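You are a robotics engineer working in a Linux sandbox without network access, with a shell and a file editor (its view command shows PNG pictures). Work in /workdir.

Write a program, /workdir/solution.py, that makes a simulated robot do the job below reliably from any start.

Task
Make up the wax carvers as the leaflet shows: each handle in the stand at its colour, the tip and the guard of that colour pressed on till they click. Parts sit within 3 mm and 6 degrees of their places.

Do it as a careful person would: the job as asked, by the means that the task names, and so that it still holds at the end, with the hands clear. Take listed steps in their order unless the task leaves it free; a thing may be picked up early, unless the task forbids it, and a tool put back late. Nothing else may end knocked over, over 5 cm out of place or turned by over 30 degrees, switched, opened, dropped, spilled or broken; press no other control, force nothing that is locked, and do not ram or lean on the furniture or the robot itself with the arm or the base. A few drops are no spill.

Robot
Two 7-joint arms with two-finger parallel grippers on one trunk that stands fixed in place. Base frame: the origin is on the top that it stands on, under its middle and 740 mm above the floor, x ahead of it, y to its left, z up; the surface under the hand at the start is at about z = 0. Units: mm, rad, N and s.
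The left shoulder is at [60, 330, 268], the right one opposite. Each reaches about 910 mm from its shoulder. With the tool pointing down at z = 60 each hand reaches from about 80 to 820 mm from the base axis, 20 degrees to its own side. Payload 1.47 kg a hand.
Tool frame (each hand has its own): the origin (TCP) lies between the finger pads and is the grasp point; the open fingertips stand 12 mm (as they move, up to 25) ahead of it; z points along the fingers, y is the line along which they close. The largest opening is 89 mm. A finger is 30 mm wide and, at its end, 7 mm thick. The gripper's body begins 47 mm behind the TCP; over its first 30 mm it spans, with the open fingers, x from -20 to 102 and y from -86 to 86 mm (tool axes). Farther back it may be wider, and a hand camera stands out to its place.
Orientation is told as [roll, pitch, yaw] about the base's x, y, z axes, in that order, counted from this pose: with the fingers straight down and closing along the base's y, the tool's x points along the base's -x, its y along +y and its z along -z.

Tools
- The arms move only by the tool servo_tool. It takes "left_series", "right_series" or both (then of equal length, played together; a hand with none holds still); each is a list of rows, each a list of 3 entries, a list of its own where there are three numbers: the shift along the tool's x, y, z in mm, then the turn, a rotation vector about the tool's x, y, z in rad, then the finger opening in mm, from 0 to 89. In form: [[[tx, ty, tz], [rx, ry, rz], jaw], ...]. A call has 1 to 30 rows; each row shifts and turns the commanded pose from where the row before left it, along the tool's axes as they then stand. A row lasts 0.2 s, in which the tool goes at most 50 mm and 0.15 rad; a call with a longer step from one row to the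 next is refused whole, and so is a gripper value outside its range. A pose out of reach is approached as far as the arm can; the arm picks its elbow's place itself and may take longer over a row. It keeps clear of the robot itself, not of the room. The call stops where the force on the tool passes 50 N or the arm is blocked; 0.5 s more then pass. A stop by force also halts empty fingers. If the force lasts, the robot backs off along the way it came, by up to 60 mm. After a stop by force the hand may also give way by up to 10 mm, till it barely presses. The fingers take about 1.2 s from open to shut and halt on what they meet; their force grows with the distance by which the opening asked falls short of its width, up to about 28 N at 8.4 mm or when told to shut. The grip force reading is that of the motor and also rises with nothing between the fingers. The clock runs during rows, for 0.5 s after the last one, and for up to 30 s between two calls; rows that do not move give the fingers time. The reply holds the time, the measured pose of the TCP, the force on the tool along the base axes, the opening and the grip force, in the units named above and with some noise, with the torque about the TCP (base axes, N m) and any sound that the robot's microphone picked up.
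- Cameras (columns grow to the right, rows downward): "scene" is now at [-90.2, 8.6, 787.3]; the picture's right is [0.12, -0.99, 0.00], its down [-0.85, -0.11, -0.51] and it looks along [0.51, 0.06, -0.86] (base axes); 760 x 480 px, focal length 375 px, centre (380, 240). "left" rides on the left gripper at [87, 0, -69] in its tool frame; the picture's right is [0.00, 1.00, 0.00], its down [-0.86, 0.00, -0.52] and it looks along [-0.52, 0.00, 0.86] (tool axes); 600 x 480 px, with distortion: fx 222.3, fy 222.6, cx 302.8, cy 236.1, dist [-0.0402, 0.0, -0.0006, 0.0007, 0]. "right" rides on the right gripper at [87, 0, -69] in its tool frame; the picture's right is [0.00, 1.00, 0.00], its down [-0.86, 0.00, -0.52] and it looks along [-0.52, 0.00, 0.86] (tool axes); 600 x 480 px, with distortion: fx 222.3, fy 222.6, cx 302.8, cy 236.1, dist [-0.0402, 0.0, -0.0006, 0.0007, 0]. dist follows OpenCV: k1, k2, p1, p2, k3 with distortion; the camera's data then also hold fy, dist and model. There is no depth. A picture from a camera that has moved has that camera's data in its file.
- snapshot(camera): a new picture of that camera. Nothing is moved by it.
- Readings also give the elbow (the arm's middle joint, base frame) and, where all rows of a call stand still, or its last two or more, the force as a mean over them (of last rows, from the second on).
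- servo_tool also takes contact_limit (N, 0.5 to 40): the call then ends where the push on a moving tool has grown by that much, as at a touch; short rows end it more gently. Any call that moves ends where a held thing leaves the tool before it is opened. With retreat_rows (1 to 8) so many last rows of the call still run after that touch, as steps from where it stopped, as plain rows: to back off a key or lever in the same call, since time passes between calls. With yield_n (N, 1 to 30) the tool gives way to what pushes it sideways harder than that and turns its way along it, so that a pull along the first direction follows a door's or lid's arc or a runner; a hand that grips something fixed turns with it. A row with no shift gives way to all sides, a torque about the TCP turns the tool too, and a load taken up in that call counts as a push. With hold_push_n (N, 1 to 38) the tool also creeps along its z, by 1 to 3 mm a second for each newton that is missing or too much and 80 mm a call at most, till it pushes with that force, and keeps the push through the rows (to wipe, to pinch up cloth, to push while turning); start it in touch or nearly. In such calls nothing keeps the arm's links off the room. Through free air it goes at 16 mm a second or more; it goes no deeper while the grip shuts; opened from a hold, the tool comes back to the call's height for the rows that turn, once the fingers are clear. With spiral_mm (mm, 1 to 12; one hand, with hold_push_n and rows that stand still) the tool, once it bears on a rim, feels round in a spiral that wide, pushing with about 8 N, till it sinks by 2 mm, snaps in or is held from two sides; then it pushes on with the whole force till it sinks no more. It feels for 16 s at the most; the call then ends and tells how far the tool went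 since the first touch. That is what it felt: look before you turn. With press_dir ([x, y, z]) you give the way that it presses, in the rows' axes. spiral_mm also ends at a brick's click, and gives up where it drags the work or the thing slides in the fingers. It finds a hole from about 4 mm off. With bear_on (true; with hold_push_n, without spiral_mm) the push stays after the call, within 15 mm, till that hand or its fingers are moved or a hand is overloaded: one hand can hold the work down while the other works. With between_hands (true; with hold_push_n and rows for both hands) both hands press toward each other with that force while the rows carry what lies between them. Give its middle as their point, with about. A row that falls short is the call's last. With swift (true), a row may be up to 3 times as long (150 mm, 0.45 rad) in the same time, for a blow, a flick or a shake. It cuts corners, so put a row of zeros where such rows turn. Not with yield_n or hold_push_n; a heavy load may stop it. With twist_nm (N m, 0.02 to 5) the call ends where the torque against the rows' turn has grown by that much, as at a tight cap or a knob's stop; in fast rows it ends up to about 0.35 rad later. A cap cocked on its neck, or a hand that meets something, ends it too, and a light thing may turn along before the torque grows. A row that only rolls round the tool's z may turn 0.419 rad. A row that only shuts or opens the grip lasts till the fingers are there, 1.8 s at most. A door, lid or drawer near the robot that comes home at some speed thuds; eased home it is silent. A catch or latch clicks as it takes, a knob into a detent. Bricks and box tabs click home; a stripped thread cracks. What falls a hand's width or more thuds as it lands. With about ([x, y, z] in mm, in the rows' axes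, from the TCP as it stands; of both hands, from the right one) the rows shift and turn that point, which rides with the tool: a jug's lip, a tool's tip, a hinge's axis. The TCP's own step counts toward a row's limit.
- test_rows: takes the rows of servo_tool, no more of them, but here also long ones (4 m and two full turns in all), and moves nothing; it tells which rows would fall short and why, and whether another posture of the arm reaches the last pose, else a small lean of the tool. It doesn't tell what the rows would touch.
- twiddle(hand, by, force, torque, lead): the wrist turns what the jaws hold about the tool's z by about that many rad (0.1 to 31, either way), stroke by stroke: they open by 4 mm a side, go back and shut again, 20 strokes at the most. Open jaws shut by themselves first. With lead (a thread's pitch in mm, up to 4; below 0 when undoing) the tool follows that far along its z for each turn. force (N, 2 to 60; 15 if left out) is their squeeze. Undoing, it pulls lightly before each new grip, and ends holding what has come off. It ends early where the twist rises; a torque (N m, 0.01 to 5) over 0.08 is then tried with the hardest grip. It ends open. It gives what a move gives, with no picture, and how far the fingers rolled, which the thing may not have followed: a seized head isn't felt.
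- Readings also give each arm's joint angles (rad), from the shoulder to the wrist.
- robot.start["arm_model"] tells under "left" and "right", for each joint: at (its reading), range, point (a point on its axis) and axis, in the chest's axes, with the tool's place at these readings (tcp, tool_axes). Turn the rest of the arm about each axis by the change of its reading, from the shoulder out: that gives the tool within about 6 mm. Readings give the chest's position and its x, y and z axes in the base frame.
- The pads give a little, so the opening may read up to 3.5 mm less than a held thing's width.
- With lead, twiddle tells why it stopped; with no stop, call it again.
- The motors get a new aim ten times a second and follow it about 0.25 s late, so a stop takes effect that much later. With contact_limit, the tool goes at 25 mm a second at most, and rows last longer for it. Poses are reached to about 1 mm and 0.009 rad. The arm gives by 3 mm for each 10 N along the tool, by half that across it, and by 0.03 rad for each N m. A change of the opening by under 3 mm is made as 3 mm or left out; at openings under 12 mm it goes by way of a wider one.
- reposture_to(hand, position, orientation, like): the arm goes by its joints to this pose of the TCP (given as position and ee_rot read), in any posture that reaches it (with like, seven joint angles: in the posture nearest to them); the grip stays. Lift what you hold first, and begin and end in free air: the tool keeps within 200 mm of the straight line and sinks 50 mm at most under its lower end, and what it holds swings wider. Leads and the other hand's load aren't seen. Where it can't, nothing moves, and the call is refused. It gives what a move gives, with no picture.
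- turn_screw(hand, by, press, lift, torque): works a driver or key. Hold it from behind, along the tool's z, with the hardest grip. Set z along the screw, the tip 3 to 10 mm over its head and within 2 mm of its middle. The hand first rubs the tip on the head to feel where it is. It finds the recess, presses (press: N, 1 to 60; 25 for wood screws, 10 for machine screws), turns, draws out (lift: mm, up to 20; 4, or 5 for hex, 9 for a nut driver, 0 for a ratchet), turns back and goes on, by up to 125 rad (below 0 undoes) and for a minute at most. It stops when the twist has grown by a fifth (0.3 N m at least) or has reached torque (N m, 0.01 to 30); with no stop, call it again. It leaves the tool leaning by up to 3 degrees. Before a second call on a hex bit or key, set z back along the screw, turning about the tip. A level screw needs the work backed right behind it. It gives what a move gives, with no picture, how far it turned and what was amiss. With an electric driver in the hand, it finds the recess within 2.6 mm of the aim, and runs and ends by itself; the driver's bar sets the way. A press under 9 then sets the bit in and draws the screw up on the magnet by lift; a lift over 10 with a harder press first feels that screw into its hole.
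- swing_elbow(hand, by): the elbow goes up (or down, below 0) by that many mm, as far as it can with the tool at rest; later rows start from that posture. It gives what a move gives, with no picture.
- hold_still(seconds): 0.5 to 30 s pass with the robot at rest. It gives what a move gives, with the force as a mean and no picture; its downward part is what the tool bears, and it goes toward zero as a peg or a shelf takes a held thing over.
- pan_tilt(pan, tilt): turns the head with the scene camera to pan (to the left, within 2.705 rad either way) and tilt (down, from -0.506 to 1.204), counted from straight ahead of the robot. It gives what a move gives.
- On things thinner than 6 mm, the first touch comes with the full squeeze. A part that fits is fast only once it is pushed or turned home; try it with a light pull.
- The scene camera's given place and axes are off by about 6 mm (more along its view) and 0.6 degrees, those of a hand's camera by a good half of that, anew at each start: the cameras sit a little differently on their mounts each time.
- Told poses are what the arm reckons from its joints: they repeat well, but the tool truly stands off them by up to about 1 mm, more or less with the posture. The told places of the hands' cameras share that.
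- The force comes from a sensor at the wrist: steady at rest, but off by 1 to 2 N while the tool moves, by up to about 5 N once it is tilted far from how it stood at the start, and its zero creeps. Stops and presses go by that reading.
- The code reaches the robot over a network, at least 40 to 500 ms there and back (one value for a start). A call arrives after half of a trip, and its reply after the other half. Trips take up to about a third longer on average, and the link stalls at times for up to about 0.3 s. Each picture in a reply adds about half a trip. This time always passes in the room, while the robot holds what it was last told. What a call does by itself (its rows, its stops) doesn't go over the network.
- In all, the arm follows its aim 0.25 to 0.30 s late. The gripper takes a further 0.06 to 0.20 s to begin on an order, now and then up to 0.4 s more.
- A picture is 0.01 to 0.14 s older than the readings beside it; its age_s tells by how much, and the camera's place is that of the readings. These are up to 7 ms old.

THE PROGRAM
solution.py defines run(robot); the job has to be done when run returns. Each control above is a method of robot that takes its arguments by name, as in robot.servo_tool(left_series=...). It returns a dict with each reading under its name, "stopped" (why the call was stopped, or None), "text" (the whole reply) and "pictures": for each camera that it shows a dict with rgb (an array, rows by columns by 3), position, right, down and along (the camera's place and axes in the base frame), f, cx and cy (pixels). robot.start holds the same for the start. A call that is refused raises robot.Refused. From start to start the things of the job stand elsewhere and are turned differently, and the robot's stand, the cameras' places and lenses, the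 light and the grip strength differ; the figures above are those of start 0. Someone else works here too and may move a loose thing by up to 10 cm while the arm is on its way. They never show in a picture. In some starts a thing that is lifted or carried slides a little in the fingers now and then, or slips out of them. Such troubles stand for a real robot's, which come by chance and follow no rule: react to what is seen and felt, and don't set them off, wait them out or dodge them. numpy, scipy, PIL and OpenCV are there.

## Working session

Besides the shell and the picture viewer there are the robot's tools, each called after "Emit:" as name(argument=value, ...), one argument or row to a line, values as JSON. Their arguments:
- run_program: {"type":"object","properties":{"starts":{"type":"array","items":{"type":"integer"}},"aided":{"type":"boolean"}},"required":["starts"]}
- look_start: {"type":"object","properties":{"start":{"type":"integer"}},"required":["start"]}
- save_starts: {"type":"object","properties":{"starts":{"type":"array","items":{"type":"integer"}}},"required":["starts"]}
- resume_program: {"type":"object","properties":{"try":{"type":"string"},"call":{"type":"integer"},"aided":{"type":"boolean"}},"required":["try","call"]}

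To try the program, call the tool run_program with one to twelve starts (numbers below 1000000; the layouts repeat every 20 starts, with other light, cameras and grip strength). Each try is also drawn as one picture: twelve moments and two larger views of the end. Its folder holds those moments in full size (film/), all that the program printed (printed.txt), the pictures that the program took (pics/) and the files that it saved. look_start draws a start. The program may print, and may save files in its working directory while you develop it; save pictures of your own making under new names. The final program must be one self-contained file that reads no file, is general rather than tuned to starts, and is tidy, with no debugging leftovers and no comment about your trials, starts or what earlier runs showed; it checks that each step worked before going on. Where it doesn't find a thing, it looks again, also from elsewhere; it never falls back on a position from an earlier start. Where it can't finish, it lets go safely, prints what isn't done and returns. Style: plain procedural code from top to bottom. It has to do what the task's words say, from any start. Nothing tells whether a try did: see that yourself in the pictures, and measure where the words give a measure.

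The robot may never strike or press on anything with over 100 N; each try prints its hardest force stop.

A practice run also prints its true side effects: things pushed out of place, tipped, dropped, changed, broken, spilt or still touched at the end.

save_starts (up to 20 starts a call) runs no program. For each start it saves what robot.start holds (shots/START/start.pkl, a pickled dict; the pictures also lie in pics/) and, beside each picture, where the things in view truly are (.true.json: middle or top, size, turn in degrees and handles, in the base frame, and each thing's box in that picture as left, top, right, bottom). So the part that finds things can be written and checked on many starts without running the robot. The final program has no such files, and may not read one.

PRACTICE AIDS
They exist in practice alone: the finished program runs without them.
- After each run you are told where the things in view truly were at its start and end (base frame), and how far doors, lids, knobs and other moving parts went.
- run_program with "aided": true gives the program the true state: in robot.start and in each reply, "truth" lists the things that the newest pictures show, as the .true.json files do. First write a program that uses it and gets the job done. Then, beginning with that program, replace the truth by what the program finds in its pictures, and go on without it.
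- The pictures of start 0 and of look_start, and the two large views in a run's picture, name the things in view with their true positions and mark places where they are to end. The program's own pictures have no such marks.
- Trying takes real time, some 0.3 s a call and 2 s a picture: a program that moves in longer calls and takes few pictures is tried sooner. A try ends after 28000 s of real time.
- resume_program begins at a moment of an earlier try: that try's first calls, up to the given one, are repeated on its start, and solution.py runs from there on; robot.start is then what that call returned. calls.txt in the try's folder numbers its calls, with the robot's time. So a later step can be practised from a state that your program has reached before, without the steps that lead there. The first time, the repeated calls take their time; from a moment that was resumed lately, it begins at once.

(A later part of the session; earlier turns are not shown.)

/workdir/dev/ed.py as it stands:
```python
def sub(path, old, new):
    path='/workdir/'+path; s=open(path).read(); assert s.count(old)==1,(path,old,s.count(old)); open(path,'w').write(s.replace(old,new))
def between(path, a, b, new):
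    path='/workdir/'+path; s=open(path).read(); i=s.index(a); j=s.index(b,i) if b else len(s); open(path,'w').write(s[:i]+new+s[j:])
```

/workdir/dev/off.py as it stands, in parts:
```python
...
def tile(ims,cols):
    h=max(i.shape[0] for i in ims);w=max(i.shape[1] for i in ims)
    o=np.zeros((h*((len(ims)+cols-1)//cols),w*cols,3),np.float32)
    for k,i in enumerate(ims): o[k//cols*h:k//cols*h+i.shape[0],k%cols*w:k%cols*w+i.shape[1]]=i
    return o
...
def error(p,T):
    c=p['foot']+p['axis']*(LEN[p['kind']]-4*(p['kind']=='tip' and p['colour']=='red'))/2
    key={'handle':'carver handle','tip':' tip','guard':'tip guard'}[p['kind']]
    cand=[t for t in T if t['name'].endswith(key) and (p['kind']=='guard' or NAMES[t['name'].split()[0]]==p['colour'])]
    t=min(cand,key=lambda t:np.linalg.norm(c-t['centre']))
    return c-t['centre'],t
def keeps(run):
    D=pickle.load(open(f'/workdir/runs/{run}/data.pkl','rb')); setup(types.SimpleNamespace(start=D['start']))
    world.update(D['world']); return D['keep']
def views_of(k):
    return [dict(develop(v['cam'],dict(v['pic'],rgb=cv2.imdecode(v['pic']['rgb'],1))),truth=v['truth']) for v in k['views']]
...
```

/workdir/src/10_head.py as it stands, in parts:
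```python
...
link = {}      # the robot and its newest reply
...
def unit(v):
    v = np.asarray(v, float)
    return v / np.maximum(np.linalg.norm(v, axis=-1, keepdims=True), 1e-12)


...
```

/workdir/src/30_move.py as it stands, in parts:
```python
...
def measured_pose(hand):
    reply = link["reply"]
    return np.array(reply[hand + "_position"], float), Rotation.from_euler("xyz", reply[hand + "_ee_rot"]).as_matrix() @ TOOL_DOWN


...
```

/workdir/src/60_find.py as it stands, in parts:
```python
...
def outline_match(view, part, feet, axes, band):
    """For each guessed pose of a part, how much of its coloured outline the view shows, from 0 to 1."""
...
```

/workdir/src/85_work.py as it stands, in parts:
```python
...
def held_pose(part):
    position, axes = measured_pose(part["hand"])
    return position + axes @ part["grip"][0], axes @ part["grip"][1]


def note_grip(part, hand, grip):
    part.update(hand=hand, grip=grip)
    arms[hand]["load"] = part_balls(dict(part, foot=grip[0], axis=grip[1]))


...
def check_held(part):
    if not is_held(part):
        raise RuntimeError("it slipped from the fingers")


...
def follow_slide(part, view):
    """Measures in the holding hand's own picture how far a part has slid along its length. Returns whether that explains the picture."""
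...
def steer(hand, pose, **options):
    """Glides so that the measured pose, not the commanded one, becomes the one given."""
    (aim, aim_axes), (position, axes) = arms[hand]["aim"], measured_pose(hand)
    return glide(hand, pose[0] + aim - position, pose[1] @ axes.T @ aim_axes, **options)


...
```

Emit:
run_program(
  starts=[0,2,5,7,11,14],
  aided=true,
)

```text
start 0: the program ran to its end; ended at 1400 s after 1000 calls; force stops 0; side effects: none; picture: runs/017_start0/film.png
truly, at the start (base frame, mm): needle carver handle middle [220.0, 273.0, 23.0], turned -104.0 degrees; spoon carver handle middle [245.0, 378.0, 23.0], turned -104.0 degrees; ball carver handle middle [211.0, 238.0, 23.0], turned -104.0 degrees; hook carver handle middle [237.0, 344.0, 23.0], turned -104.0 degrees; loop carver handle middle [228.0, 308.0, 23.0], turned -104.0 degrees; needle tip middle [288.0, -245.0, 36.0], turned -93.0 degrees; tip guard middle [423.0, -148.0, 8.0], turned 97.0 degrees; spoon tip middle [284.0, -325.0, 36.0], turned -93.0 degrees; tip guard middle [406.0, -303.0, 8.0], turned 120.0 degrees; ball tip middle [292.0, -165.0, 34.0], turned -93.0 degrees; tip guard middle [432.0, -267.0, 8.0], turned 91.0 degrees; hook tip middle [286.0, -285.0, 36.0], turned -93.0 degrees; tip guard middle [454.0, -361.0, 8.0], turned -80.0 degrees; loop tip middle [290.0, -205.0, 36.0], turned -93.0 degrees; tip guard middle [396.0, -102.0, 8.0], turned -112.0 degrees; carver set leaflet middle [567.0, -2.0, 133.0], turned -91.0 degrees
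truly, at the end (base frame, mm): needle carver handle middle [245.0, 96.0, 59.0], turned 56.0 degrees; spoon carver handle middle [245.0, 48.0, 59.0], turned -83.0 degrees; ball carver handle middle [245.0, 0.0, 59.0], turned 11.0 degrees; hook carver handle middle [245.0, -48.0, 59.0], turned 11.0 degrees; loop carver handle middle [245.0, -96.0, 59.0], turned -11.0 degrees; needle tip middle [345.0, 60.0, 5.0], turned 129.0 degrees; tip guard middle [423.0, -148.0, 8.0], turned 97.0 degrees; spoon tip middle [245.0, 49.0, 123.0], turned -93.0 degrees; tip guard middle [245.0, 48.0, 125.0], turned 91.0 degrees; ball tip middle [245.0, -1.0, 122.0], turned -168.0 degrees; tip guard middle [245.0, 0.0, 125.0], turned -91.0 degrees; hook tip middle [245.0, -48.0, 123.0], turned -154.0 degrees; tip guard middle [245.0, -48.0, 125.0], turned -88.0 degrees; loop tip middle [245.0, -96.0, 124.0], turned -108.0 degrees; tip guard middle [245.0, -96.0, 125.0], turned 91.0 degrees
setback with the brown tip: it doesn't go in
setback with the brown tip: it doesn't go in
setback with the brown tip: it doesn't go in
setback with the brown tip: it doesn't go in
not done: the brown tip, the brown guard

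start 2: the program ran to its end; ended at 1103 s after 734 calls; force stops 0; side effects: none; picture: runs/017_start2/film.png
truly, at the start (base frame, mm): needle carver handle middle [317.0, 328.0, 23.0], turned -89.0 degrees; spoon carver handle middle [315.0, 436.0, 23.0], turned -89.0 degrees; ball carver handle middle [318.0, 292.0, 23.0], turned -89.0 degrees; hook carver handle middle [316.0, 401.0, 23.0], turned -89.0 degrees; loop carver handle middle [316.0, 364.0, 23.0], turned -89.0 degrees; needle tip middle [231.0, -186.0, 36.0], turned -58.0 degrees; tip guard middle [442.0, -78.0, 8.0], turned 111.0 degrees; spoon tip middle [273.0, -254.0, 36.0], turned -58.0 degrees; tip guard middle [480.0, -281.0, 8.0], turned 19.0 degrees; ball tip middle [189.0, -119.0, 34.0], turned -58.0 degrees; tip guard middle [478.0, -205.0, 8.0], turned -80.0 degrees; hook tip middle [252.0, -220.0, 36.0], turned -58.0 degrees; tip guard middle [462.0, -320.0, 8.0], turned 140.0 degrees; loop tip middle [210.0, -153.0, 36.0], turned -58.0 degrees; tip guard middle [500.0, -174.0, 8.0], turned 106.0 degrees; carver set leaflet middle [571.0, 81.0, 133.0], turned -91.0 degrees
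truly, at the end (base frame, mm): needle carver handle middle [295.0, 146.0, 59.0], turned 1.0 degrees; spoon carver handle middle [295.0, 98.0, 59.0], turned -13.0 degrees; ball carver handle middle [295.0, 50.0, 59.0], turned 3.0 degrees; hook carver handle middle [295.0, 2.0, 59.0], turned -11.0 degrees; loop carver handle middle [295.0, -46.0, 59.0], turned -8.0 degrees; tip guard middle [295.0, 146.0, 125.0], turned -67.0 degrees; spoon tip middle [294.0, 98.0, 123.0], turned -75.0 degrees; tip guard middle [294.0, 99.0, 125.0], turned -90.0 degrees; ball tip middle [294.0, 50.0, 122.0], turned 1.0 degrees; tip guard middle [295.0, 50.0, 125.0], turned 67.0 degrees; hook tip middle [295.0, 2.0, 123.0], turned -28.0 degrees; tip guard middle [295.0, 2.0, 125.0], turned 90.0 degrees; loop tip middle [294.0, -46.0, 124.0], turned -150.0 degrees; tip guard middle [295.0, -46.0, 125.0], turned -83.0 degrees
setback with the purple handle: it is nowhere to be seen
setback with the purple handle: it is nowhere to be seen
not done: the purple handle

start 5: the program crashed; ended at 1819 s after 1012 calls; force stops 1, the hardest at 60 N; side effects: none; picture: runs/017_start5/film.png
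truly, at the start (base frame, mm): needle carver handle middle [281.0, 248.0, 23.0], turned -83.0 degrees; spoon carver handle middle [268.0, 355.0, 23.0], turned -83.0 degrees; ball carver handle middle [285.0, 212.0, 23.0], turned -83.0 degrees; hook carver handle middle [272.0, 320.0, 23.0], turned -83.0 degrees; loop carver handle middle [276.0, 284.0, 23.0], turned -83.0 degrees; needle tip middle [113.0, -157.0, 36.0], turned -66.0 degrees; tip guard middle [309.0, -90.0, 8.0], turned -65.0 degrees; spoon tip middle [145.0, -231.0, 36.0], turned -66.0 degrees; tip guard middle [401.0, -239.0, 8.0], turned 65.0 degrees; ball tip middle [81.0, -84.0, 34.0], turned -66.0 degrees; tip guard middle [204.0, -170.0, 8.0], turned 11.0 degrees; hook tip middle [129.0, -194.0, 36.0], turned -66.0 degrees; tip guard middle [390.0, -297.0, 8.0], turned 137.0 degrees; loop tip middle [97.0, -121.0, 36.0], turned -66.0 degrees; tip guard middle [254.0, -104.0, 44.0], turned -78.0 degrees; carver set leaflet middle [504.0, 115.0, 133.0], turned -89.0 degrees
truly, at the end (base frame, mm): needle carver handle middle [195.0, 146.0, 59.0], turned 14.0 degrees; spoon carver handle middle [251.0, 104.0, 39.0], turned -98.0 degrees; ball carver handle middle [195.0, 50.0, 59.0], turned 14.0 degrees; hook carver handle middle [195.0, 2.0, 59.0], turned 5.0 degrees; loop carver handle middle [274.0, 10.0, 6.0], turned 150.0 degrees; tip guard middle [195.0, 146.0, 125.0], turned 67.0 degrees; spoon tip middle [307.0, 119.0, 12.0], turned -99.0 degrees; tip guard middle [214.0, 118.0, 51.0], turned -48.0 degrees; tip guard middle [195.0, 50.0, 125.0], turned 37.0 degrees; tip guard middle [195.0, 2.0, 125.0], turned 90.0 degrees; loop tip middle [302.0, 40.0, 10.0], turned 19.0 degrees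; tip guard middle [254.0, -104.0, 44.0], turned -78.0 degrees
setback with the yellow tip: it doesn't go in
setback with the yellow tip: it doesn't go in
setback with the yellow tip: the left hand was stopped in row 2 (left hand): the force on the tool passed its limit at 60 N (the readings are from after the stop); the commanded pose is now the measured one
setback with the yellow tip: it doesn't go in
setback with the yellow tip: it doesn't go in
setback with the purple guard: it isn't to be seen in its place
Traceback (most recent call last):
  File "solution.py", line 1798, in run
    _run(robot)
    ~~~~^^^^^^^
  File "solution.py", line 1715, in run
    fit_all(kind)
    ~~~~~~~^^^^^^
  File "solution.py", line 1678, in fit_all
    take_on(part, hand)
    ~~~~~~~^^^^^^^^^^^^
  File "solution.py", line 1764, in g
    if before: before(*a, **k)
               ~~~~~~^^^^^^^^^
  File "solution.py", line 1775, in _take
    if link['reply']['clock'] > 1700: raise ValueError('too long')
                                      ^^^^^^^^^^^^^^^^^^^^^^^^^^^^
ValueError: too long

start 7: the program ran to its end; ended at 1086 s after 726 calls; force stops 0; side effects: none; picture: runs/017_start7/film.png
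truly, at the start (base frame, mm): needle carver handle middle [261.0, 346.0, 23.0], turned -65.0 degrees; spoon carver handle middle [214.0, 444.0, 23.0], turned -65.0 degrees; ball carver handle middle [276.0, 314.0, 23.0], turned -65.0 degrees; hook carver handle middle [229.0, 412.0, 23.0], turned -65.0 degrees; loop carver handle middle [245.0, 379.0, 23.0], turned -65.0 degrees; needle tip middle [246.0, -227.0, 36.0], turned -127.0 degrees; tip guard middle [466.0, -135.0, 8.0], turned -35.0 degrees; spoon tip middle [199.0, -292.0, 36.0], turned -127.0 degrees; tip guard middle [387.0, -235.0, 44.0], turned -88.0 degrees; ball tip middle [294.0, -163.0, 34.0], turned -127.0 degrees; tip guard middle [447.0, -171.0, 8.0], turned -74.0 degrees; hook tip middle [223.0, -259.0, 36.0], turned -127.0 degrees; tip guard middle [443.0, -322.0, 8.0], turned 80.0 degrees; loop tip middle [270.0, -195.0, 36.0], turned -127.0 degrees; tip guard middle [463.0, -58.0, 8.0], turned -53.0 degrees; guard board middle [385.0, -195.0, 14.0], turned -88.0 degrees
truly, at the end (base frame, mm): needle carver handle middle [295.0, 146.0, 59.0], turned 11.0 degrees; spoon carver handle middle [295.0, 98.0, 59.0], turned -99.0 degrees; ball carver handle middle [295.0, 50.0, 59.0], turned 2.0 degrees; hook carver handle middle [295.0, 2.0, 59.0], turned -96.0 degrees; loop carver handle middle [295.0, -46.0, 59.0], turned -97.0 degrees; tip guard middle [295.0, 146.0, 125.0], turned -89.0 degrees; spoon tip middle [295.0, 98.0, 124.0], turned -49.0 degrees; tip guard middle [295.0, 98.0, 125.0], turned -104.0 degrees; ball tip middle [295.0, 50.0, 122.0], turned -169.0 degrees; tip guard middle [295.0, 50.0, 125.0], turned -108.0 degrees; hook tip middle [295.0, 3.0, 124.0], turned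 -20.0 degrees; tip guard middle [295.0, 2.0, 125.0], turned -108.0 degrees; loop tip middle [295.0, -46.0, 123.0], turned -158.0 degrees; tip guard middle [295.0, -46.0, 125.0], turned -90.0 degrees
setback with the purple tip: the fingers met something on the way to it
setback with the blue guard: the fingers didn't get hold of it
setback with the blue handle: it is nowhere to be seen
setback with the purple handle: it is nowhere to be seen
setback with the blue handle: it is nowhere to be seen
not done: the blue handle, the purple handle

start 11: the program ran to its end; ended at 1150 s after 675 calls; force stops 0; side effects: none; picture: runs/017_start11/film.png
truly, at the start (base frame, mm): needle carver handle middle [374.0, 262.0, 23.0], turned -95.0 degrees; spoon carver handle middle [384.0, 369.0, 23.0], turned -95.0 degrees; ball carver handle middle [370.0, 226.0, 23.0], turned -95.0 degrees; hook carver handle middle [380.0, 334.0, 23.0], turned -95.0 degrees; loop carver handle middle [377.0, 298.0, 23.0], turned -95.0 degrees; needle tip middle [200.0, -263.0, 36.0], turned -72.0 degrees; tip guard middle [452.0, -156.0, 8.0], turned -69.0 degrees; spoon tip middle [224.0, -340.0, 36.0], turned -72.0 degrees; tip guard middle [402.0, -265.0, 8.0], turned 66.0 degrees; ball tip middle [175.0, -187.0, 34.0], turned -72.0 degrees; tip guard middle [463.0, -210.0, 8.0], turned 28.0 degrees; hook tip middle [212.0, -301.0, 36.0], turned -72.0 degrees; tip guard middle [463.0, -350.0, 8.0], turned 133.0 degrees; loop tip middle [188.0, -225.0, 36.0], turned -72.0 degrees; tip guard middle [427.0, -89.0, 8.0], turned 0.0 degrees; carver set leaflet middle [582.0, 161.0, 133.0], turned -99.0 degrees
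truly, at the end (base frame, mm): needle carver handle middle [294.0, 146.0, 59.0], turned 11.0 degrees; spoon carver handle middle [295.0, 98.0, 59.0], turned 11.0 degrees; ball carver handle middle [295.0, 50.0, 59.0], turned 7.0 degrees; hook carver handle middle [295.0, 2.0, 59.0], turned 11.0 degrees; loop carver handle middle [295.0, -46.0, 59.0], turned 11.0 degrees; tip guard middle [294.0, 146.0, 125.0], turned 91.0 degrees; spoon tip middle [294.0, 99.0, 123.0], turned 3.0 degrees; tip guard middle [294.0, 98.0, 125.0], turned 158.0 degrees; ball tip middle [295.0, 50.0, 121.0], turned 3.0 degrees; tip guard middle [295.0, 50.0, 125.0], turned -89.0 degrees; hook tip middle [295.0, 2.0, 123.0], turned 26.0 degrees; tip guard middle [295.0, 2.0, 125.0], turned 90.0 degrees; loop tip middle [295.0, -46.0, 123.0], turned 17.0 degrees; tip guard middle [295.0, -46.0, 125.0], turned -90.0 degrees
setback with the purple handle: it is nowhere to be seen
setback with the purple handle: it is nowhere to be seen
not done: the purple handle

start 14: the program crashed; ended at 1743 s after 1055 calls; force stops 0; side effects: none; picture: runs/017_start14/film.png
truly, at the start (base frame, mm): needle carver handle middle [277.0, 305.0, 23.0], turned -98.0 degrees; spoon carver handle middle [293.0, 412.0, 23.0], turned -98.0 degrees; ball carver handle middle [272.0, 269.0, 23.0], turned -98.0 degrees; hook carver handle middle [288.0, 377.0, 23.0], turned -98.0 degrees; loop carver handle middle [283.0, 340.0, 23.0], turned -98.0 degrees; needle tip middle [244.0, -186.0, 36.0], turned -75.0 degrees; tip guard middle [431.0, -166.0, 8.0], turned 163.0 degrees; spoon tip middle [265.0, -263.0, 36.0], turned -75.0 degrees; tip guard middle [491.0, -213.0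, 8.0], turned -48.0 degrees; ball tip middle [223.0, -109.0, 34.0], turned -75.0 degrees; tip guard middle [378.0, -238.0, 20.0], turned -126.0 degrees; hook tip middle [254.0, -225.0, 36.0], turned -75.0 degrees; tip guard middle [467.0, -347.0, 8.0], turned 8.0 degrees; loop tip middle [234.0, -147.0, 36.0], turned -75.0 degrees; tip guard middle [466.0, -177.0, 8.0], turned -167.0 degrees; carver set leaflet middle [603.0, 50.0, 133.0], turned -91.0 degrees
truly, at the end (base frame, mm): needle carver handle middle [295.0, 146.0, 59.0], turned 11.0 degrees; spoon carver handle middle [295.0, 98.0, 59.0], turned 0.0 degrees; ball carver handle middle [294.0, 50.0, 59.0], turned 11.0 degrees; hook carver handle middle [295.0, 3.0, 59.0], turned 12.0 degrees; loop carver handle middle [295.0, -46.0, 59.0], turned -11.0 degrees; needle tip middle [295.0, 146.0, 123.0], turned -166.0 degrees; tip guard middle [295.0, 146.0, 125.0], turned -158.0 degrees; spoon tip middle [214.0, 81.0, 5.0], turned 84.0 degrees; tip guard middle [295.0, 98.0, 125.0], turned -158.0 degrees; ball tip middle [295.0, 50.0, 122.0], turned -165.0 degrees; tip guard middle [294.0, 50.0, 125.0], turned 68.0 degrees; tip guard middle [295.0, 3.0, 125.0], turned -91.0 degrees; tip guard middle [295.0, -46.0, 125.0], turned -113.0 degrees
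setback with the purple tip: it doesn't go in
setback with the purple guard: the right arm was stopped (right hand): the held thing left the tool; the commanded pose is now the measured one
Traceback (most recent call last):
  File "solution.py", line 1798, in run
    _run(robot)
    ~~~~^^^^^^^
  File "solution.py", line 1715, in run
    fit_all(kind)
    ~~~~~~~^^^^^^
  File "solution.py", line 1678, in fit_all
    take_on(part, hand)
    ~~~~~~~^^^^^^^^^^^^
  File "solution.py", line 1764, in g
    if before: before(*a, **k)
               ~~~~~~^^^^^^^^^
  File "solution.py", line 1775, in _take
    if link['reply']['clock'] > 1700: raise ValueError('too long')
                                      ^^^^^^^^^^^^^^^^^^^^^^^^^^^^
ValueError: too long
```

```bash
cd /workdir; for s in 2 7 11; do echo "--- $s"; grep " seen \|cpu" runs/017_start$s/log.txt | awk '{print $4,$5,$6,$7,$8}' | tr '\n' ';' | cut -c1-700; echo; done; for s in 0 2 5 7 11 14; do echo "--- $s"; grep " pressed " runs/017_start$s/log.txt | sed 's/.*pressed//; s/([0-9.]*, //g; s/)//g' | tr '\n' ';' | cut -c1-600; echo; done
```

```text
--- 2
red handle True [0.3, 0.18];brown handle True [0.27, 0.22];yellow handle True [0.27, 0.31];blue handle True [0.26, 0.22];purple handle False [0.22, 0.2];red guard True [0.59, 0.52];brown guard True [0.57, 0.4];yellow guard True [0.49, 0.39];blue guard True [0.6, 0.55];purple guard True [0.54, 0.4];red handle True [0.28, 0.19];brown handle True [0.27, 0.21];yellow handle True [0.25, 0.29];blue handle True [0.23, 0.25];red guard True [0.59, 0.52];brown guard True [0.58, 0.42];yellow guard True [0.5, 0.39];blue guard True [0.6, 0.55];purple guard True [0.55, 0.41];    ;

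--- 7
red handle True [0.28, 0.19];brown handle True [0.27, 0.23];yellow handle True [0.23, 0.29];blue handle False [0.23, 0.24];purple handle False [0.21, 0.2];red guard True [0.61, 0.53];brown guard True [0.6, 0.4];yellow guard True [0.5, 0.39];blue guard True [0.62, 0.56];purple guard True [0.56, 0.42];red handle True [0.3, 0.2];brown handle True [0.27, 0.22];yellow handle True [0.24, 0.28];red guard True [0.61, 0.53];brown guard True [0.6, 0.39];yellow guard True [0.55, 0.38];blue guard True [0.63, 0.56];purple guard True [0.56, 0.4];    ;

--- 11
red handle True [0.29, 0.2];brown handle True [0.28, 0.22];yellow handle True [0.25, 0.29];blue handle True [0.26, 0.21];purple handle False [0.23, 0.22];red guard True [0.61, 0.55];brown guard True [0.61, 0.39];yellow guard True [0.56, 0.36];blue guard True [0.62, 0.55];purple guard True [0.55, 0.43];red handle True [0.3, 0.17];brown handle True [0.28, 0.22];yellow handle True [0.26, 0.29];blue handle True [0.24, 0.26];red guard True [0.61, 0.56];brown guard True [0.59, 0.39];yellow guard True [0.56, 0.37];blue guard True [0.63, 0.56];purple guard True [0.54, 0.43];    ;

--- 0
 True [3, 5, 7, 6, 6]; True [2, 3, 6, 6]; True []; True []; True [3, 4, 5, 7]; True [2, 4, 4]; True [2, 4, 6, 8, 11]; True [3, 4, 7, 10, 10];

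--- 2
 True [4, 5, 7, 6, 6]; True [3, 5, 7, 8, 10, 10, 8]; True [4, 6, 8, 8, 8]; True [4, 6, 7, 6, 7]; True [5, 8, 10, 11, 13, 15, 10]; True [2, 4, 6, 7]; True [1, 2, 4, 8, 8]; True [0, 2, 4, 6, 7, 9, 10]; True [3, 5, 6]; True [0, 0, 2, 4, 7];

--- 5
 True []; True [8]; True [4, 6, 8, 10, 8, 8]; True []; True [4, 5, 9]; True [2, 4, 6, 7]; True [1, 4, 6, 8, 10, 10]; False [0, 0, 0, 0, 0];

--- 7
 True [3, 5, 8, 9, 10, 11, 9]; True []; True []; True [3, 5, 7, 9, 10, 11, 8]; True [7, 8]; True [1, 4, 6, 7, 8]; True [0, 2, 4, 6, 9, 9]; True [4, 8, 10, 10]; True [2, 4, 6, 7, 8, 9]; True [2, 4, 6, 7, 9, 10];

--- 11
 True []; True [4, 5, 6, 6]; True [8]; True []; True [4, 6, 8, 6, 7]; True [1, 3, 4, 8, 10, 10]; True [2, 6, 8, 8]; True [0, 2, 4, 6, 8, 9]; True [2, 4, 6]; True [0, 0, 2, 4, 6, 8, 12, 14];

--- 14
 True [11, 8]; False [4, 7, 8, 10, 12, 14, 17, 18, 18, 19]; True [4, 7, 8, 10, 11, 13, 16, 18, 13]; True [10, 8]; True []; False [3, 5, 10, 11, 14, 15, 17, 19, 21, 22, 26]; False [2, 4, 8, 9, 11, 11, 14, 14, 16]; False [2, 6, 7, 9, 10, 12, 14, 15, 16, 17]; False [5, 7, 9, 11, 12, 16, 18, 20, 21, 23, 25]; True [2, 5, 6, 7]; True [3, 4, 5, 7, 8]; True [2, 4, 6, 7, 9, 10]; True [0, 3, 5, 7]; True [1, 4, 6, 8, 10, 11, 11];
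```

```bash
cd /workdir; awk '/== the purple tip try 1/{f=1} /== the .* guard try 1/{if(f) exit} f' runs/017_start14/log.txt | cut -c1-190 | grep -v "socket\|contact_limit': 7" | head -70
```

```text
[710] == the purple tip try 1 right
[718]  refresh [ 264.3 -263.3    9. ] [0.0, 0.0, 1.0] 0.59 err [-0.7 -0.3  0. ] tilt 0.0/0
[732]  picked right set foot [ 0.  0. 37.] pitch 0.0 w 9.9
[737]  slide right True [1.5, 0.57] foot [ 0.   0.  35.5] pitch 0.0 err [0.5 0.2 1.7] tilt 0.3/0
[822]  lowered False foot [  1.1  -0.4 102. ] click False
[828]  watch left True [72.6 58.2 24.3]
[828]  held right foot [ 0.   0.  35.5] pitch 0.0 -> foot [ 2.8 -0.4 33.2] pitch 6.3 0.44 err [5.  0.7 3.6] tilt 6.2/0
[890]  lowered False foot [  0.8  -0.3 106.9] click False
[891]  held right foot [ 2.8 -0.4 33.2] pitch 6.3 -> foot [10.2 -0.3 26.4] pitch 3.7 0.48 err [11.4  0.6 11.5] tilt 2.5/14
[941]  lowered False foot [  1.   -0.4 112.3] click False
[942]  held right foot [10.2 -0.3 26.4] pitch 3.7 -> foot [14.6 -1.4 23.8] pitch 5.2 0.47 err [20.1  1.1 15.2] tilt 1.5/33
[954]     servo right {'contact_limit': 14} [277.4  97.2 125.6] F [0.6 0.4 0.7] w 9.6 stopped in row 8 (right hand): contact
[994]  lowered False foot [  2.1  -1.1 113.9] click False
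[995]   !! set_in it doesn't go in
[995]   !! take_on it doesn't go in
[1002] == the purple tip try 2 right
[1003]  slide right False [8.0, 0.5] foot [15.3 -1.4 15.9] pitch 5.2 err [23.1  2.1 24.7] tilt 0.2/52
[1010]  watch left True [ 31.8 120.7 -17.7]
[1010]  held right foot [15.3 -1.4 15.9] pitch 5.2 -> foot [14.3 -0.8 18.6] pitch -1.6 0.46 err [19.1  0.3 21. ] tilt 6.6/52
[1021]  lowered True foot [-1.2  1.2 99. ] click False
[1033]  pressed False [(117.7, 3), (117.6, 5), (117.6, 10), (117.5, 11), (117.5, 14), (117.4, 15), (117.5, 17), (117.4, 19), (117.3, 21), (117.3, 22), (117.2, 26)]
[1034]  tip again False False
[1036]  held right foot [14.3 -0.8 18.6] pitch -1.6 -> foot [ 0.4 -1.7 18.8] pitch 30.6 0.43 err [25.2  1.3 20.2] tilt 32.1/106
[1088]  lowered False foot [  1.   -0.4 112.3] click False
[1089]  held right foot [ 0.4 -1.7 18.8] pitch 30.6 -> foot [-0.  -3.  18.5] pitch 30.9 0.42 err [11.1  2.1 30.2] tilt 0.1/139
[1142]  lowered False foot [ -0.7   1.4 111.9] click False
[1143]  held right foot [-0.  -3.  18.5] pitch 30.9 -> foot [ 0.2 -2.7 26.7] pitch 41.2 0.43 err [19.6  2.3 23.3] tilt 10.3/139
[1153]  lowered True foot [ -1.8   1.  100.5] click False
[1162]  pressed False [(120.6, 2), (120.4, 4), (120.5, 8), (120.3, 9), (120.1, 11), (120.0, 11), (119.6, 14), (119.4, 14), (119.2, 16)]
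[1180]  pressed False [(119.1, 2), (119.0, 6), (118.8, 7), (118.7, 9), (118.7, 10), (118.6, 12), (118.5, 14), (117.8, 15), (117.0, 16), (116.5, 17)]
[1196]  pressed False [(109.5, 5), (109.4, 7), (109.4, 9), (109.3, 11), (109.3, 12), (109.0, 16), (109.0, 18), (108.9, 20), (108.8, 21), (108.8, 23), (108.8, 25)]
[1196]  tip again True False
[1214]  seen the purple tip True [0.37, 0.23, 0.24]
[1217]  set in True
```

```bash
cd /workdir; for s in 0 2 5 7 11 14; do echo "--- $s"; awk '/== /{ if(l!="") print l; l=""; f=($0~/tip try/); if(f) l=$1" "$4" t"$7" "$8": "} f&&/ slide /{l=l" slide"$5$6} f&&/ socket /{l=l" S"; sub(/.*socket/,""); gsub(/ +/," "); gsub(/ 0\. ?\]/,"]"); l=l $0} f&&/contact_limit.: 7/{ match($0,/\[[-0-9. ]+\] F/); x=substr($0,RSTART+1,RLENGTH-4); n=split(x,a," "); l=l" z"a[3]} f&&/ lowered /{l=l" =>"$3} END{print l}' runs/017_start$s/log.txt | cut -c1-330; done
```

```text
--- 0
[350] red t1 right:  slide[0.5,0.58] S [ 0.1 -0.2] z137.9 =>True
[387] brown t1 right:  slide[0.5,0.6] S [0.5 0.3] z138. S None z137.9 S None z137.9 S None z137.9 S None z137.7 S None z138.3 S None z138.1 S None z138.2 S None z138.2 =>False S None z147.9 S None z131.1 S [ 0.8 -0.6] z135.7 S None z136. S None z136. S None z136. S None z135.8 S None z135.9 S None z135.7 =>False S None z135.9 S 
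[639] brown t2 right:  slide[4.0,0.63] S None z136.8 S None z136.7 S None z136.4 S None z136.5 S None z136.5 S None z136.5 S None z136.4 S [ 1.5 -0.3] z136.3 S None z136.2 =>False S None z136.2 S None z136.1 S None z136.3 S None z136.9 S None z136.8 S None z137. S None z136.6 S [ 1.9 -0.] z136.9 S None z136.8 =>False S None z137
[812] brown t3 right: 
[823] yellow t1 right:  slide[0.0,0.61] S [-0.6 -0.4] z136.6 =>True
[856] blue t1 right:  slide[1.5,0.57] S [-0.2 0.1] z133.2 =>True
[888] purple t1 right:  slide[0.0,0.56] S [-0. -0.1] z132.9 =>True
[921] brown t4 left:  slide[-1.5,0.49] S None =>False S None =>False S None =>False S None =>False
[1013] brown t5 right:  slide[0.0,0.54] S None =>False S None =>False S None =>False S None =>False

--- 2
[354] red t1 left:  slide[-1.0,0.67] S [-0.2 -0.2] z137.4 =>True
[391] brown t1 right:  slide[0.0,0.58] S [ 0.6 -0.] z137.3 =>True
[429] yellow t1 right:  slide[0.5,0.63] S [-1. 0.2] z136.6 =>True
[466] blue t1 right:  slide[0.0,0.63] S [-0.6 -0.1] z137.1 =>True
[502] purple t1 right:  slide[3.5,0.58] S [0.9 0.6] z137.9 S None z136.8 S [0.5 0.8] z143.6 S [0.7 0.2] z138. S None z136.8 S [0.5 0.5] z137.9 S None z137.3 S [0.9 0.4] z137.8 S None z137.1 =>False S None z133.2 =>True

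--- 5
[443] red t1 left:  slide[-0.5,0.64] S [-0.1 0.8] z133.7 =>True
[487] brown t1 left:  slide[1.0,0.53] S [-0.6 0.4] z142.5 =>True
[541] yellow t1 left:  slide[2.0,0.56] S [0.1 0.5] z138.7 S None z138.5 S None z137.5 S None z137.7 S None z137.5 S None z137.5 S None z137.8 S [-0.1 0.7] z139. S None z138.9 =>False S None z135.9 S None z136.2 S None z136.6 S None z136.2 S None z136.4 S None z136.5 S None z136.5 S None z136.7 S None z137.4 =>False S None z137.4
[859] yellow t2 left:  slide[1.0,0.61] S None z136.7 S None z136.6 S None z136.4 S None z136.7 S None z136.6 S None z136.6 S None z136.5 S None z136.6 S None z136.4 =>False S None z137.1 S None z136.8 S None z137.1 S None z137. S None z136.9 S None z136.9 S None z137. S None z136.8 S None z136.7 =>False S None z136.8 S [1.4 0.3]
[1115] yellow t3 left: 
[1124] yellow t4 left:  slide[8.0,0.46] S None z111.4 =>False S None z111.9 =>False S None z110.5 =>False S None z112.3 =>False
[1188] yellow t5 left:  slide[1.0,0.5] S None z112.5 =>False S None z113.7 =>False S None z113.9 =>False S None z110.7 =>False
[1255] blue t1 left:  z58. slide[-0.5,0.55] S [-0.3 0.5] z141.7 =>True
[1311] purple t1 left:  z57.2 slide[2.0,0.51] S [0.3 0.6] z143.2 S None z141.5 S None z141.4 S None z141.5 S None z141.5 S None z141.5 S None z141.1 S None z141.5 S None z141.2 =>False S None z165.4 =>True

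--- 7
[350] red t1 right:  slide[0.0,0.63] S [ 0.2 -0.1] z138.6 =>True
[387] brown t1 right:  slide[2.0,0.61] S [0.8 0.1] z132.9 =>True
[420] yellow t1 right:  slide[2.0,0.57] S [-1.1 -0.5] z133.7 =>True
[451] blue t1 left:  slide[-0.5,0.63] S [-0.3 -0.4] z138.9 =>True
[491] purple t1 left: 
[511] purple t2 left:  slide[0.0,0.61] S [ 0.2 -0.6] z147.3 S [ 0. -0.6] z141.6 =>True

--- 11
[404] red t1 left:  slide[0.5,0.65] S [-0. -0.5] z133.8 =>True
[447] brown t1 left:  slide[-1.0,0.63] S [ 1. -0.4] z137.9 =>True
[497] yellow t1 left:  slide[2.0,0.61] S [-0.1 -0.1] z138.3 S None z137.9 =>True
[544] blue t1 left:  slide[0.0,0.61] S [-0.4 -0.5] z133.8 =>True
[583] purple t1 left:  slide[0.0,0.63] S [ 0.6 -0.6] z138.4 =>True

--- 14
[412] red t1 right:  slide[0.5,0.61] S [-0.1 0.2] z138.6 =>True
[455] brown t1 right:  slide[0.5,0.59] S [1. 0.1] z139.1 S [1.3 0.2] z139. S None z138.8 S [ 1.2 -0.2] z138.8 S None z139. S [ 1.4 -0.1] z139.2 S None z138.9 S [1.3 0.3] z139.1 S None z138.8 =>False S None z137.5 =>True S None
[619] yellow t1 right:  slide[4.5,0.58] S [-0.9 -0.1] z138.5 =>True
[669] blue t1 right:  slide[2.5,0.57] S [-0.3 -0.2] z138.5 =>True
[710] purple t1 right:  slide[1.5,0.57] S [ 0.4 -0.3] z138.1 S None z137.8 S None z137.6 S None z138.2 S None z137.8 S None z137.6 S None z137.6 S None z138.2 S None z137.4 =>False S None z137.9 S None z137.9 S None z138.8 S None z138.6 S None z138.9 S None z139. S None z139.6 S None z139.6 S None z139.6 =>False S None z138.8 S 
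[1002] purple t2 right:  slide[8.0,0.5] S [ 1.4 -0.7] z118. =>True S [3.4 0.2] S [1.7 0.5] z129.5 S [ 0.5 -0.5] z128.8 S [2. 0.] z128. S [ 0.9 -0.3] z129.2 S [ 2.1 -0.1] z128.2 S [ 0.6 -1.1 -0. ] z129.4 S [ 1.1 -0.6] z127.1 S [ 1. -0.5] z128.5 S [ 1.2 -1.] z128.2 =>False S [0.4 0.] z128.5 S [-0.2 -2.3] z128.5 S [ 0.3 -0.1] z127.
```

```bash
cd /workdir; awk '$1>="[732]"' runs/017_start14/log.txt | awk -F'[][]' '$2>=732 && $2<=790' | cut -c1-150 | head -24
```

```text
[732]  picked right set foot [ 0.  0. 37.] pitch 0.0 w 9.9
[737]  slide right True [1.5, 0.57] foot [ 0.   0.  35.5] pitch 0.0 err [0.5 0.2 1.7] tilt 0.3/0
[740]  socket [ 0.4 -0.3  0. ]
[745]     servo right {'contact_limit': 7} [295.6  98.9 138.1] F [1.  0.2 0.5] w 9.9 stopped in row 14 (right hand): contact
[749]  socket None
[754]     servo right {'contact_limit': 7} [295.1  98.7 137.8] F [0.9 0.2 0.8] w 9.9 stopped in row 14 (right hand): contact
[758]  socket None
[764]     servo right {'contact_limit': 7} [293.4  98.9 137.6] F [ 0.9 -0.1  0.8] w 9.9 stopped in row 15 (right hand): contact
[768]  socket None
[773]     servo right {'contact_limit': 7} [295.3  99.4 138.2] F [1.1 0.2 0.3] w 9.9 stopped in row 13 (right hand): contact
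[777]  socket None
[783]     servo right {'contact_limit': 7} [294.1  98.  137.8] F [ 1.4 -0.1  0.6] w 9.9 stopped in row 16 (right hand): contact
[787]  socket None
```

```bash
cd /workdir; grep -h " slide .* foot" runs/017_start*/log.txt | awk '{s=$5; gsub(/[\[,]/,"",s); if (s>=2 || s<=-2) print}' | cut -c1-120 | head -24; echo; awk -F'[][]' '$2>=808 && $2<=826 || $2>=921 && $2<=965' runs/017_start0/log.txt | cut -c1-170 | head -24; echo;  grep -B7 -m1 "passed its limit" runs/017_start5/log.txt | cut -c1-170; echo; grep -A7 "== the purple tip try 1" runs/017_start7/log.txt | cut -c1-170;  grep -B3 -m1 "didn't get hold" runs/017_start7/log.txt | cut -c1-170
```

```text
[640]  slide right False [4.0, 0.63] foot [15.6 -0.5 25. ] pitch -1.1 err [12.   1.3  9.9] tilt 0.2/23
[966]  slide right True [-1.5, 0.49] foot [-19.8   0.   41.2] pitch 25.1 err [-1.2 -0.2 -1.1] tilt 0.3/3
[1113]  slide left True [-1.0, 0.55] foot [-0.2  0.  57. ] pitch -0.2 err [0.3 0.3 0.2] tilt 0.2/0
[393]  slide right True [-1.0, 0.54] foot [ 0.3  0.  88.4] pitch -0.2 err [-2.7  0.6 -1.8] tilt 0.2/0
[481]  slide left True [-1.0, 0.63] foot [ 0.   0.  39.1] pitch 0.0 err [ 0.   0.  -0.7] tilt 0.2/0
[520]  slide left True [2.0, 0.61] foot [ 0.   0.  35.9] pitch 0.0 err [ 2.  -0.1  2.2] tilt 0.1/0
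[670]  slide left True [-1.0, 0.66] foot [-0.7  0.  57.3] pitch -0.1 err [-1.   0.1 -1.2] tilt 0.0/0
[812]  slide left True [-0.5, 0.59] foot [-0.1  0.  56.5] pitch -0.1 err [-0.5  0.1 -1.3] tilt 0.1/0
[962]  slide left True [-1.5, 0.65] foot [-0.1  0.  57.8] pitch -0.1 err [-0.7 -0.2 -1.5] tilt 0.2/0
[152]  slide left True [-1.0, 0.57] foot [-0.3  0.  88. ] pitch -0.1 err [ 0.2  0.6 -1.5] tilt 0.2/0
[645]  slide right False [4.5, 0.58] foot [ 0.   0.  33.2] pitch 0.0 err [ 3.1 -0.3  4.5] tilt 0.3/0
[696]  slide right True [2.5, 0.57] foot [ 0.   0.  35.3] pitch 0.0 err [1.4 0.3 3. ] tilt 0.2/1
[1003]  slide right False [8.0, 0.5] foot [15.3 -1.4 15.9] pitch 5.2 err [23.1  2.1 24.7] tilt 0.2/52
[1640]  slide left True [-0.5, 0.58] foot [ 0.2  0.  56.2] pitch 0.2 err [ 0.4  0.1 -0.3] tilt 0.1/0
[235]  slide right True [2.5, 0.57] foot [ 0.4  0.  84.2] pitch -0.2 err [-1.2 -0.9 -0.6] tilt 0.1/0
[291]  slide right True [2.5, 0.54] foot [ 0.6  0.  84.7] pitch -0.2 err [-0.5 -1.2 -0.9] tilt 0.2/0
[344]  slide right True [3.0, 0.55] foot [-0.   0.  83.4] pitch -0.2 err [-0.1 -1.1 -0.8] tilt 0.0/0
[376]  slide left True [-1.0, 0.67] foot [ 0.   0.  38.5] pitch 0.0 err [-1.   0.3 -1.3] tilt 0.2/0
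[525]  slide right True [3.5, 0.58] foot [ 0.   0.  33.9] pitch 0.0 err [ 1.3 -0.8  2.6] tilt 0.1/1
[284]  slide left True [2.5, 0.56] foot [-1.3  0.  84.3] pitch 0.2 err [-0.1 -0.  -0.4] tilt 0.2/0
[473]  slide left True [-0.5, 0.64] foot [ 0.   0.  38.3] pitch 0.0 err [ 0.7  0.  -1. ] tilt 0.2/0
[570]  slide left True [2.0, 0.56] foot [ 0.   0.  35.8] pitch 0.0 err [ 0.2 -0.7  2. ] tilt 0.2/0
[1126]  slide left False [8.0, 0.46] foot [13.2 -0.5 20.1] pitch -14.6 err [11.2  1.4  3.8] tilt 0.1/27
[1291]  slide left True [-0.5, 0.55] foot [-17.5   0.   37.8] pitch 25.0 err [-0.1 -0.   0.1] tilt 0.3/0

[808]   !! set_in it doesn't go in
[808]   !! take_on it doesn't go in
[812] == the brown tip try 3 right
[820]     servo right {'contact_limit': 3} [340.7  84.1  26.9] F [-1.5  0.4  1.2] w 9.6 stopped in row 2 (right hand): contact
[823]  set down [347.2  94.2  -1.1]
[823] == the yellow tip try 1 right
[921]  set in True
[921] == the brown tip try 4 left
[929]  refresh [339.5  85.9   5. ] [-0.64, -0.77, 0.0] 0.63 err [ 0.3 -0.8  0. ] tilt 90.0/90
[944]  picked left pass foot [ 1.  0. 21.] pitch -90.0 w 9.6
[949]  held left foot [ 1.  0. 21.] pitch -90.0 -> foot [ 1.5 -0.5 17.4] pitch -101.3 0.59 err [-0.5 -1.1 -1.4] tilt 60.5/49
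[957]  handed True [337.5  -0.5 143.3]

[1101]     servo left {'contact_limit': 7} [187.8 -46.  136.9] F [-0.6 -0.2  1.8] w 9.5 stopped in row 11 (left hand): contact
[1103]  socket None
[1108]     servo left {'contact_limit': 7} [187.3 -47.8 136.5] F [-1.1  0.   1.8] w 9.5 stopped in row 11 (left hand): contact
[1108]  lowered False foot [  0.2  -1.1 105.7] click False
[1110]   !! set_in it doesn't go in
[1110]   !! take_on it doesn't go in
[1115] == the yellow tip try 3 left
[1122]     servo left {} [331.6  27.  103. ] F [-2.   0.4 -3.5] w 9.5 stops so far: 1, the hardest at 60 N | stopped in row 2 (left hand): the force on the tool passed it

[491] == the purple tip try 1 left
[496]  refresh [ 198.9 -290.9    9. ] [0.0, 0.0, 1.0] 0.59 err [-0.1  0.1  0. ] tilt 0.0/0
[504]   !! pick_up the fingers met something on the way to it
[504]   !! take_on the fingers met something on the way to it
[511] == the purple tip try 2 left
[515]  refresh [ 198.8 -290.9    9. ] [0.0, 0.0, 1.0] 0.57 err [-0.2  0.1  0. ] tilt 0.0/0
[527]  picked left set foot [ 0.   0.  40.3] pitch 0.0 w 10.1
[531]  slide left True [0.0, 0.61] foot [ 0.   0.  40.3] pitch 0.0 err [-0.9  0.4  0.6] tilt 0.3/1
[724]  set in True
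[724] == the blue guard try 1 right
[734]  refresh [ 435.9 -352.8    8. ] [0.21, 0.98, 0.0] 0.63 err [-0.5  0.1  0. ] tilt 90.0/90
[746]   !! pick_up the fingers didn't get hold of it
```

View /workdir/runs/017_start5/film.png

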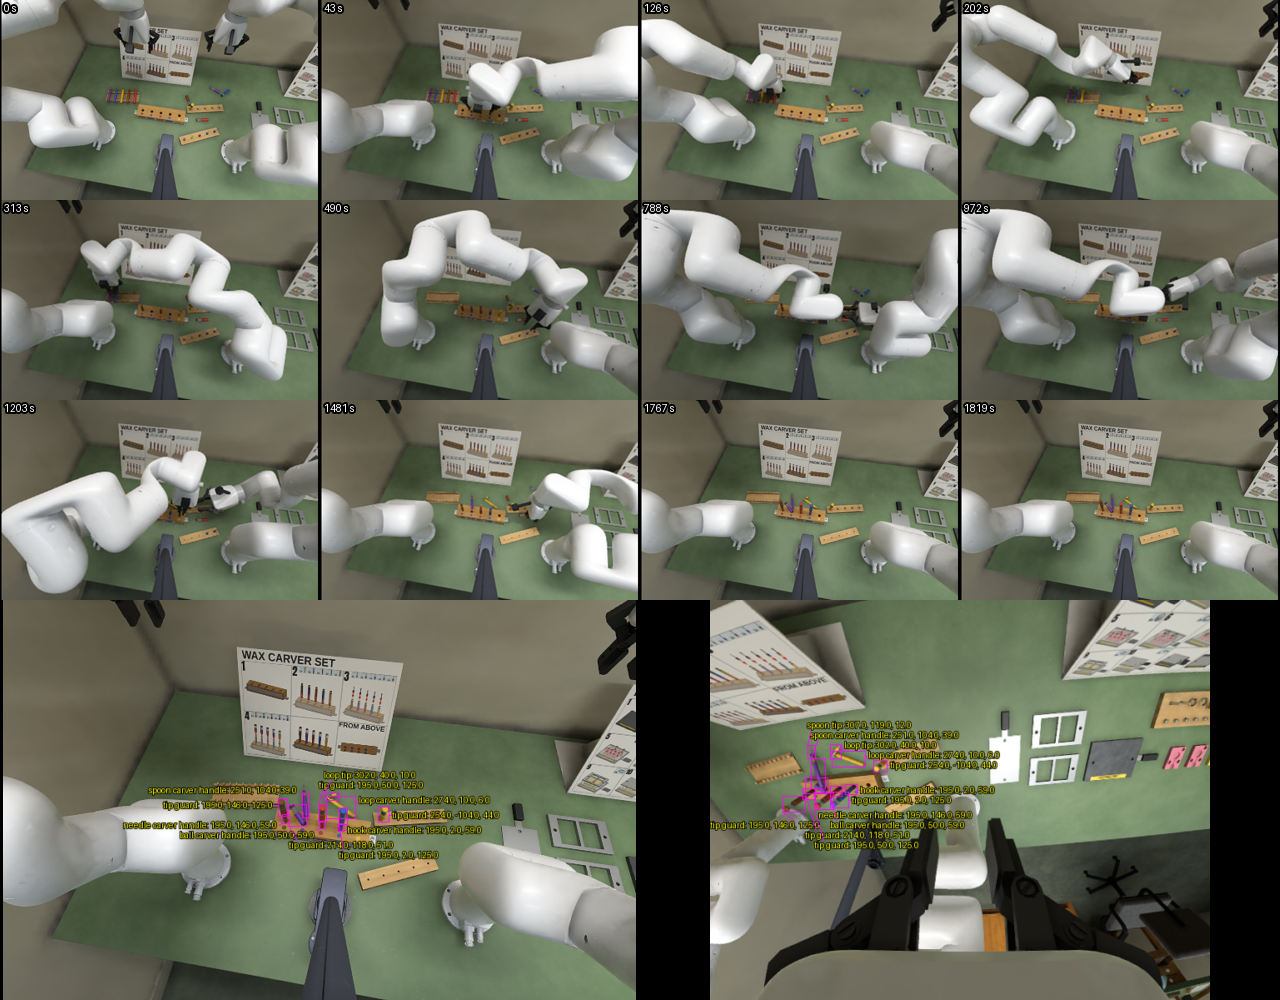

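```bash
cd /workdir; python - <<'EOF'
exec(open('/workdir/dev/ed.py').read())
between('src/85_work.py','def follow_slide','def steer(','''def follow_slide(part, view):
    """Measures in the holding hand's own picture how a hanging part has shifted in the fingers. Returns whether that explains the picture."""
    check_held(part)
    (foot, axis), axes = held_pose(part), measured_pose(part["hand"])[1]
    ways = np.array([part["grip"][1], np.cross(part["grip"][1], Y), Y])
    shifts = np.stack(np.meshgrid(np.arange(-20, 6.1, 0.5), np.arange(-3.5, 3.6, 0.5), [-0.4, 0.4]), -1).reshape(-1, 3)
    matches = outline_match(view, dict(part, trust=0.5), foot + shifts @ ways @ axes.T, np.tile(axis, (len(shifts), 1)), 1.2)
    doubts = link.get("a", 0.006) * np.abs(np.maximum(shifts[:, 0], -4)) + link.get("b", 0.003) * np.abs(shifts[:, 1])
    shift = shifts[np.argmax(matches - doubts)] * [1, 1, 0]
    link["dbg"] = (*shift[:2], matches.max())
    note_grip(part, part["hand"], (part["grip"][0] + shift @ ways, part["grip"][1]))
    return matches.max() > 0.42 and shift[0] < 6


''')
EOF
cat > dev/v2.py <<'EOF'
exec(open('/workdir/dev/off.py').read())
import collections
R=collections.defaultdict(list)
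for s in (0,2,5,7,11,14):
    for k in keeps(f'017_start{s}'):
        p=k['part']
        if k['tag']=='slide' and p['tries']==1:
            link['reply']=k['reply']; v=views_of(k)[0]
            def err(q):
                f,a=held_pose(q); e=error(dict(q,foot=f,axis=a),v['truth'])[0]; ax=measured_pose(q['hand'])[1]
                return [e@unit(ax[:,0]*[1,1,0]),e[2]]
            try: e0=err(p)
            except ValueError: continue
            R[p['kind'],'prior'].append(e0)
            for a,b in ((0.004,1),(0.004,.004),(0.006,.003),(0.012,.003),(0.012,.008),(0.025,.008)):
                link.update(a=a,b=b); q=dict(p); follow_slide(q,v); R[p['kind'],(a,b)].append(err(q))
for k in sorted(R,key=lambda k:k[0]):
    e=np.array(R[k]); print(k,len(e),'mean',e.mean(0),'sd',e.std(0),'max',np.abs(e).max(0))
EOF
python dev/v2.py
```

```text
('guard', 'prior') 24 mean [-0.1  -0.29] sd [0.72 0.75] max [2.16 1.82]
('guard', (0.004, 1)) 24 mean [-0.11 -0.  ] sd [0.72 0.74] max [2.16 1.39]
('guard', (0.004, 0.004)) 24 mean [-0.5  -0.44] sd [0.77 0.71] max [2.16 1.68]
('guard', (0.006, 0.003)) 24 mean [-0.58 -0.48] sd [0.82 0.77] max [2.16 1.82]
('guard', (0.012, 0.003)) 24 mean [-0.56 -0.38] sd [0.92 0.75] max [3.16 1.82]
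('guard', (0.012, 0.008)) 24 mean [-0.44 -0.42] sd [0.67 0.69] max [2.16 1.82]
('guard', (0.025, 0.008)) 24 mean [-0.35 -0.29] sd [0.68 0.75] max [2.16 1.82]
('handle', 'prior') 30 mean [-0.45 -1.5 ] sd [0.94 1.13] max [2.75 3.83]
('handle', (0.004, 1)) 30 mean [-0.45 -0.96] sd [0.94 0.74] max [2.75 2.34]
('handle', (0.004, 0.004)) 30 mean [-1.1  -1.38] sd [1.58 0.88] max [4.81 3.57]
('handle', (0.006, 0.003)) 30 mean [-1.28 -1.53] sd [1.53 0.9 ] max [4.81 3.57]
('handle', (0.012, 0.003)) 30 mean [-1.33 -1.63] sd [1.63 0.99] max [4.81 3.38]
('handle', (0.012, 0.008)) 30 mean [-1.15 -1.46] sd [1.27 0.88] max [4.81 3.33]
('handle', (0.025, 0.008)) 30 mean [-1.31 -1.55] sd [1.36 1.13] max [4.81 3.83]
('tip', 'prior') 29 mean [ 0.35 -0.11] sd [0.93 0.5 ] max [3.13 1.4 ]
('tip', (0.004, 1)) 29 mean [0.35 0.86] sd [0.93 1.34] max [3.12 4.5 ]
('tip', (0.004, 0.004)) 29 mean [-0.27  0.15] sd [0.69 0.79] max [1.76 2.1 ]
('tip', (0.006, 0.003)) 29 mean [-0.46 -0.11] sd [0.78 0.58] max [1.76 1.4 ]
('tip', (0.012, 0.003)) 29 mean [-0.47 -0.12] sd [0.79 0.52] max [1.76 1.4 ]
('tip', (0.012, 0.008)) 29 mean [-0.41 -0.12] sd [0.74 0.54] max [1.76 1.4 ]
('tip', (0.025, 0.008)) 29 mean [-0.39 -0.11] sd [0.77 0.5 ] max [1.76 1.4 ]
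```

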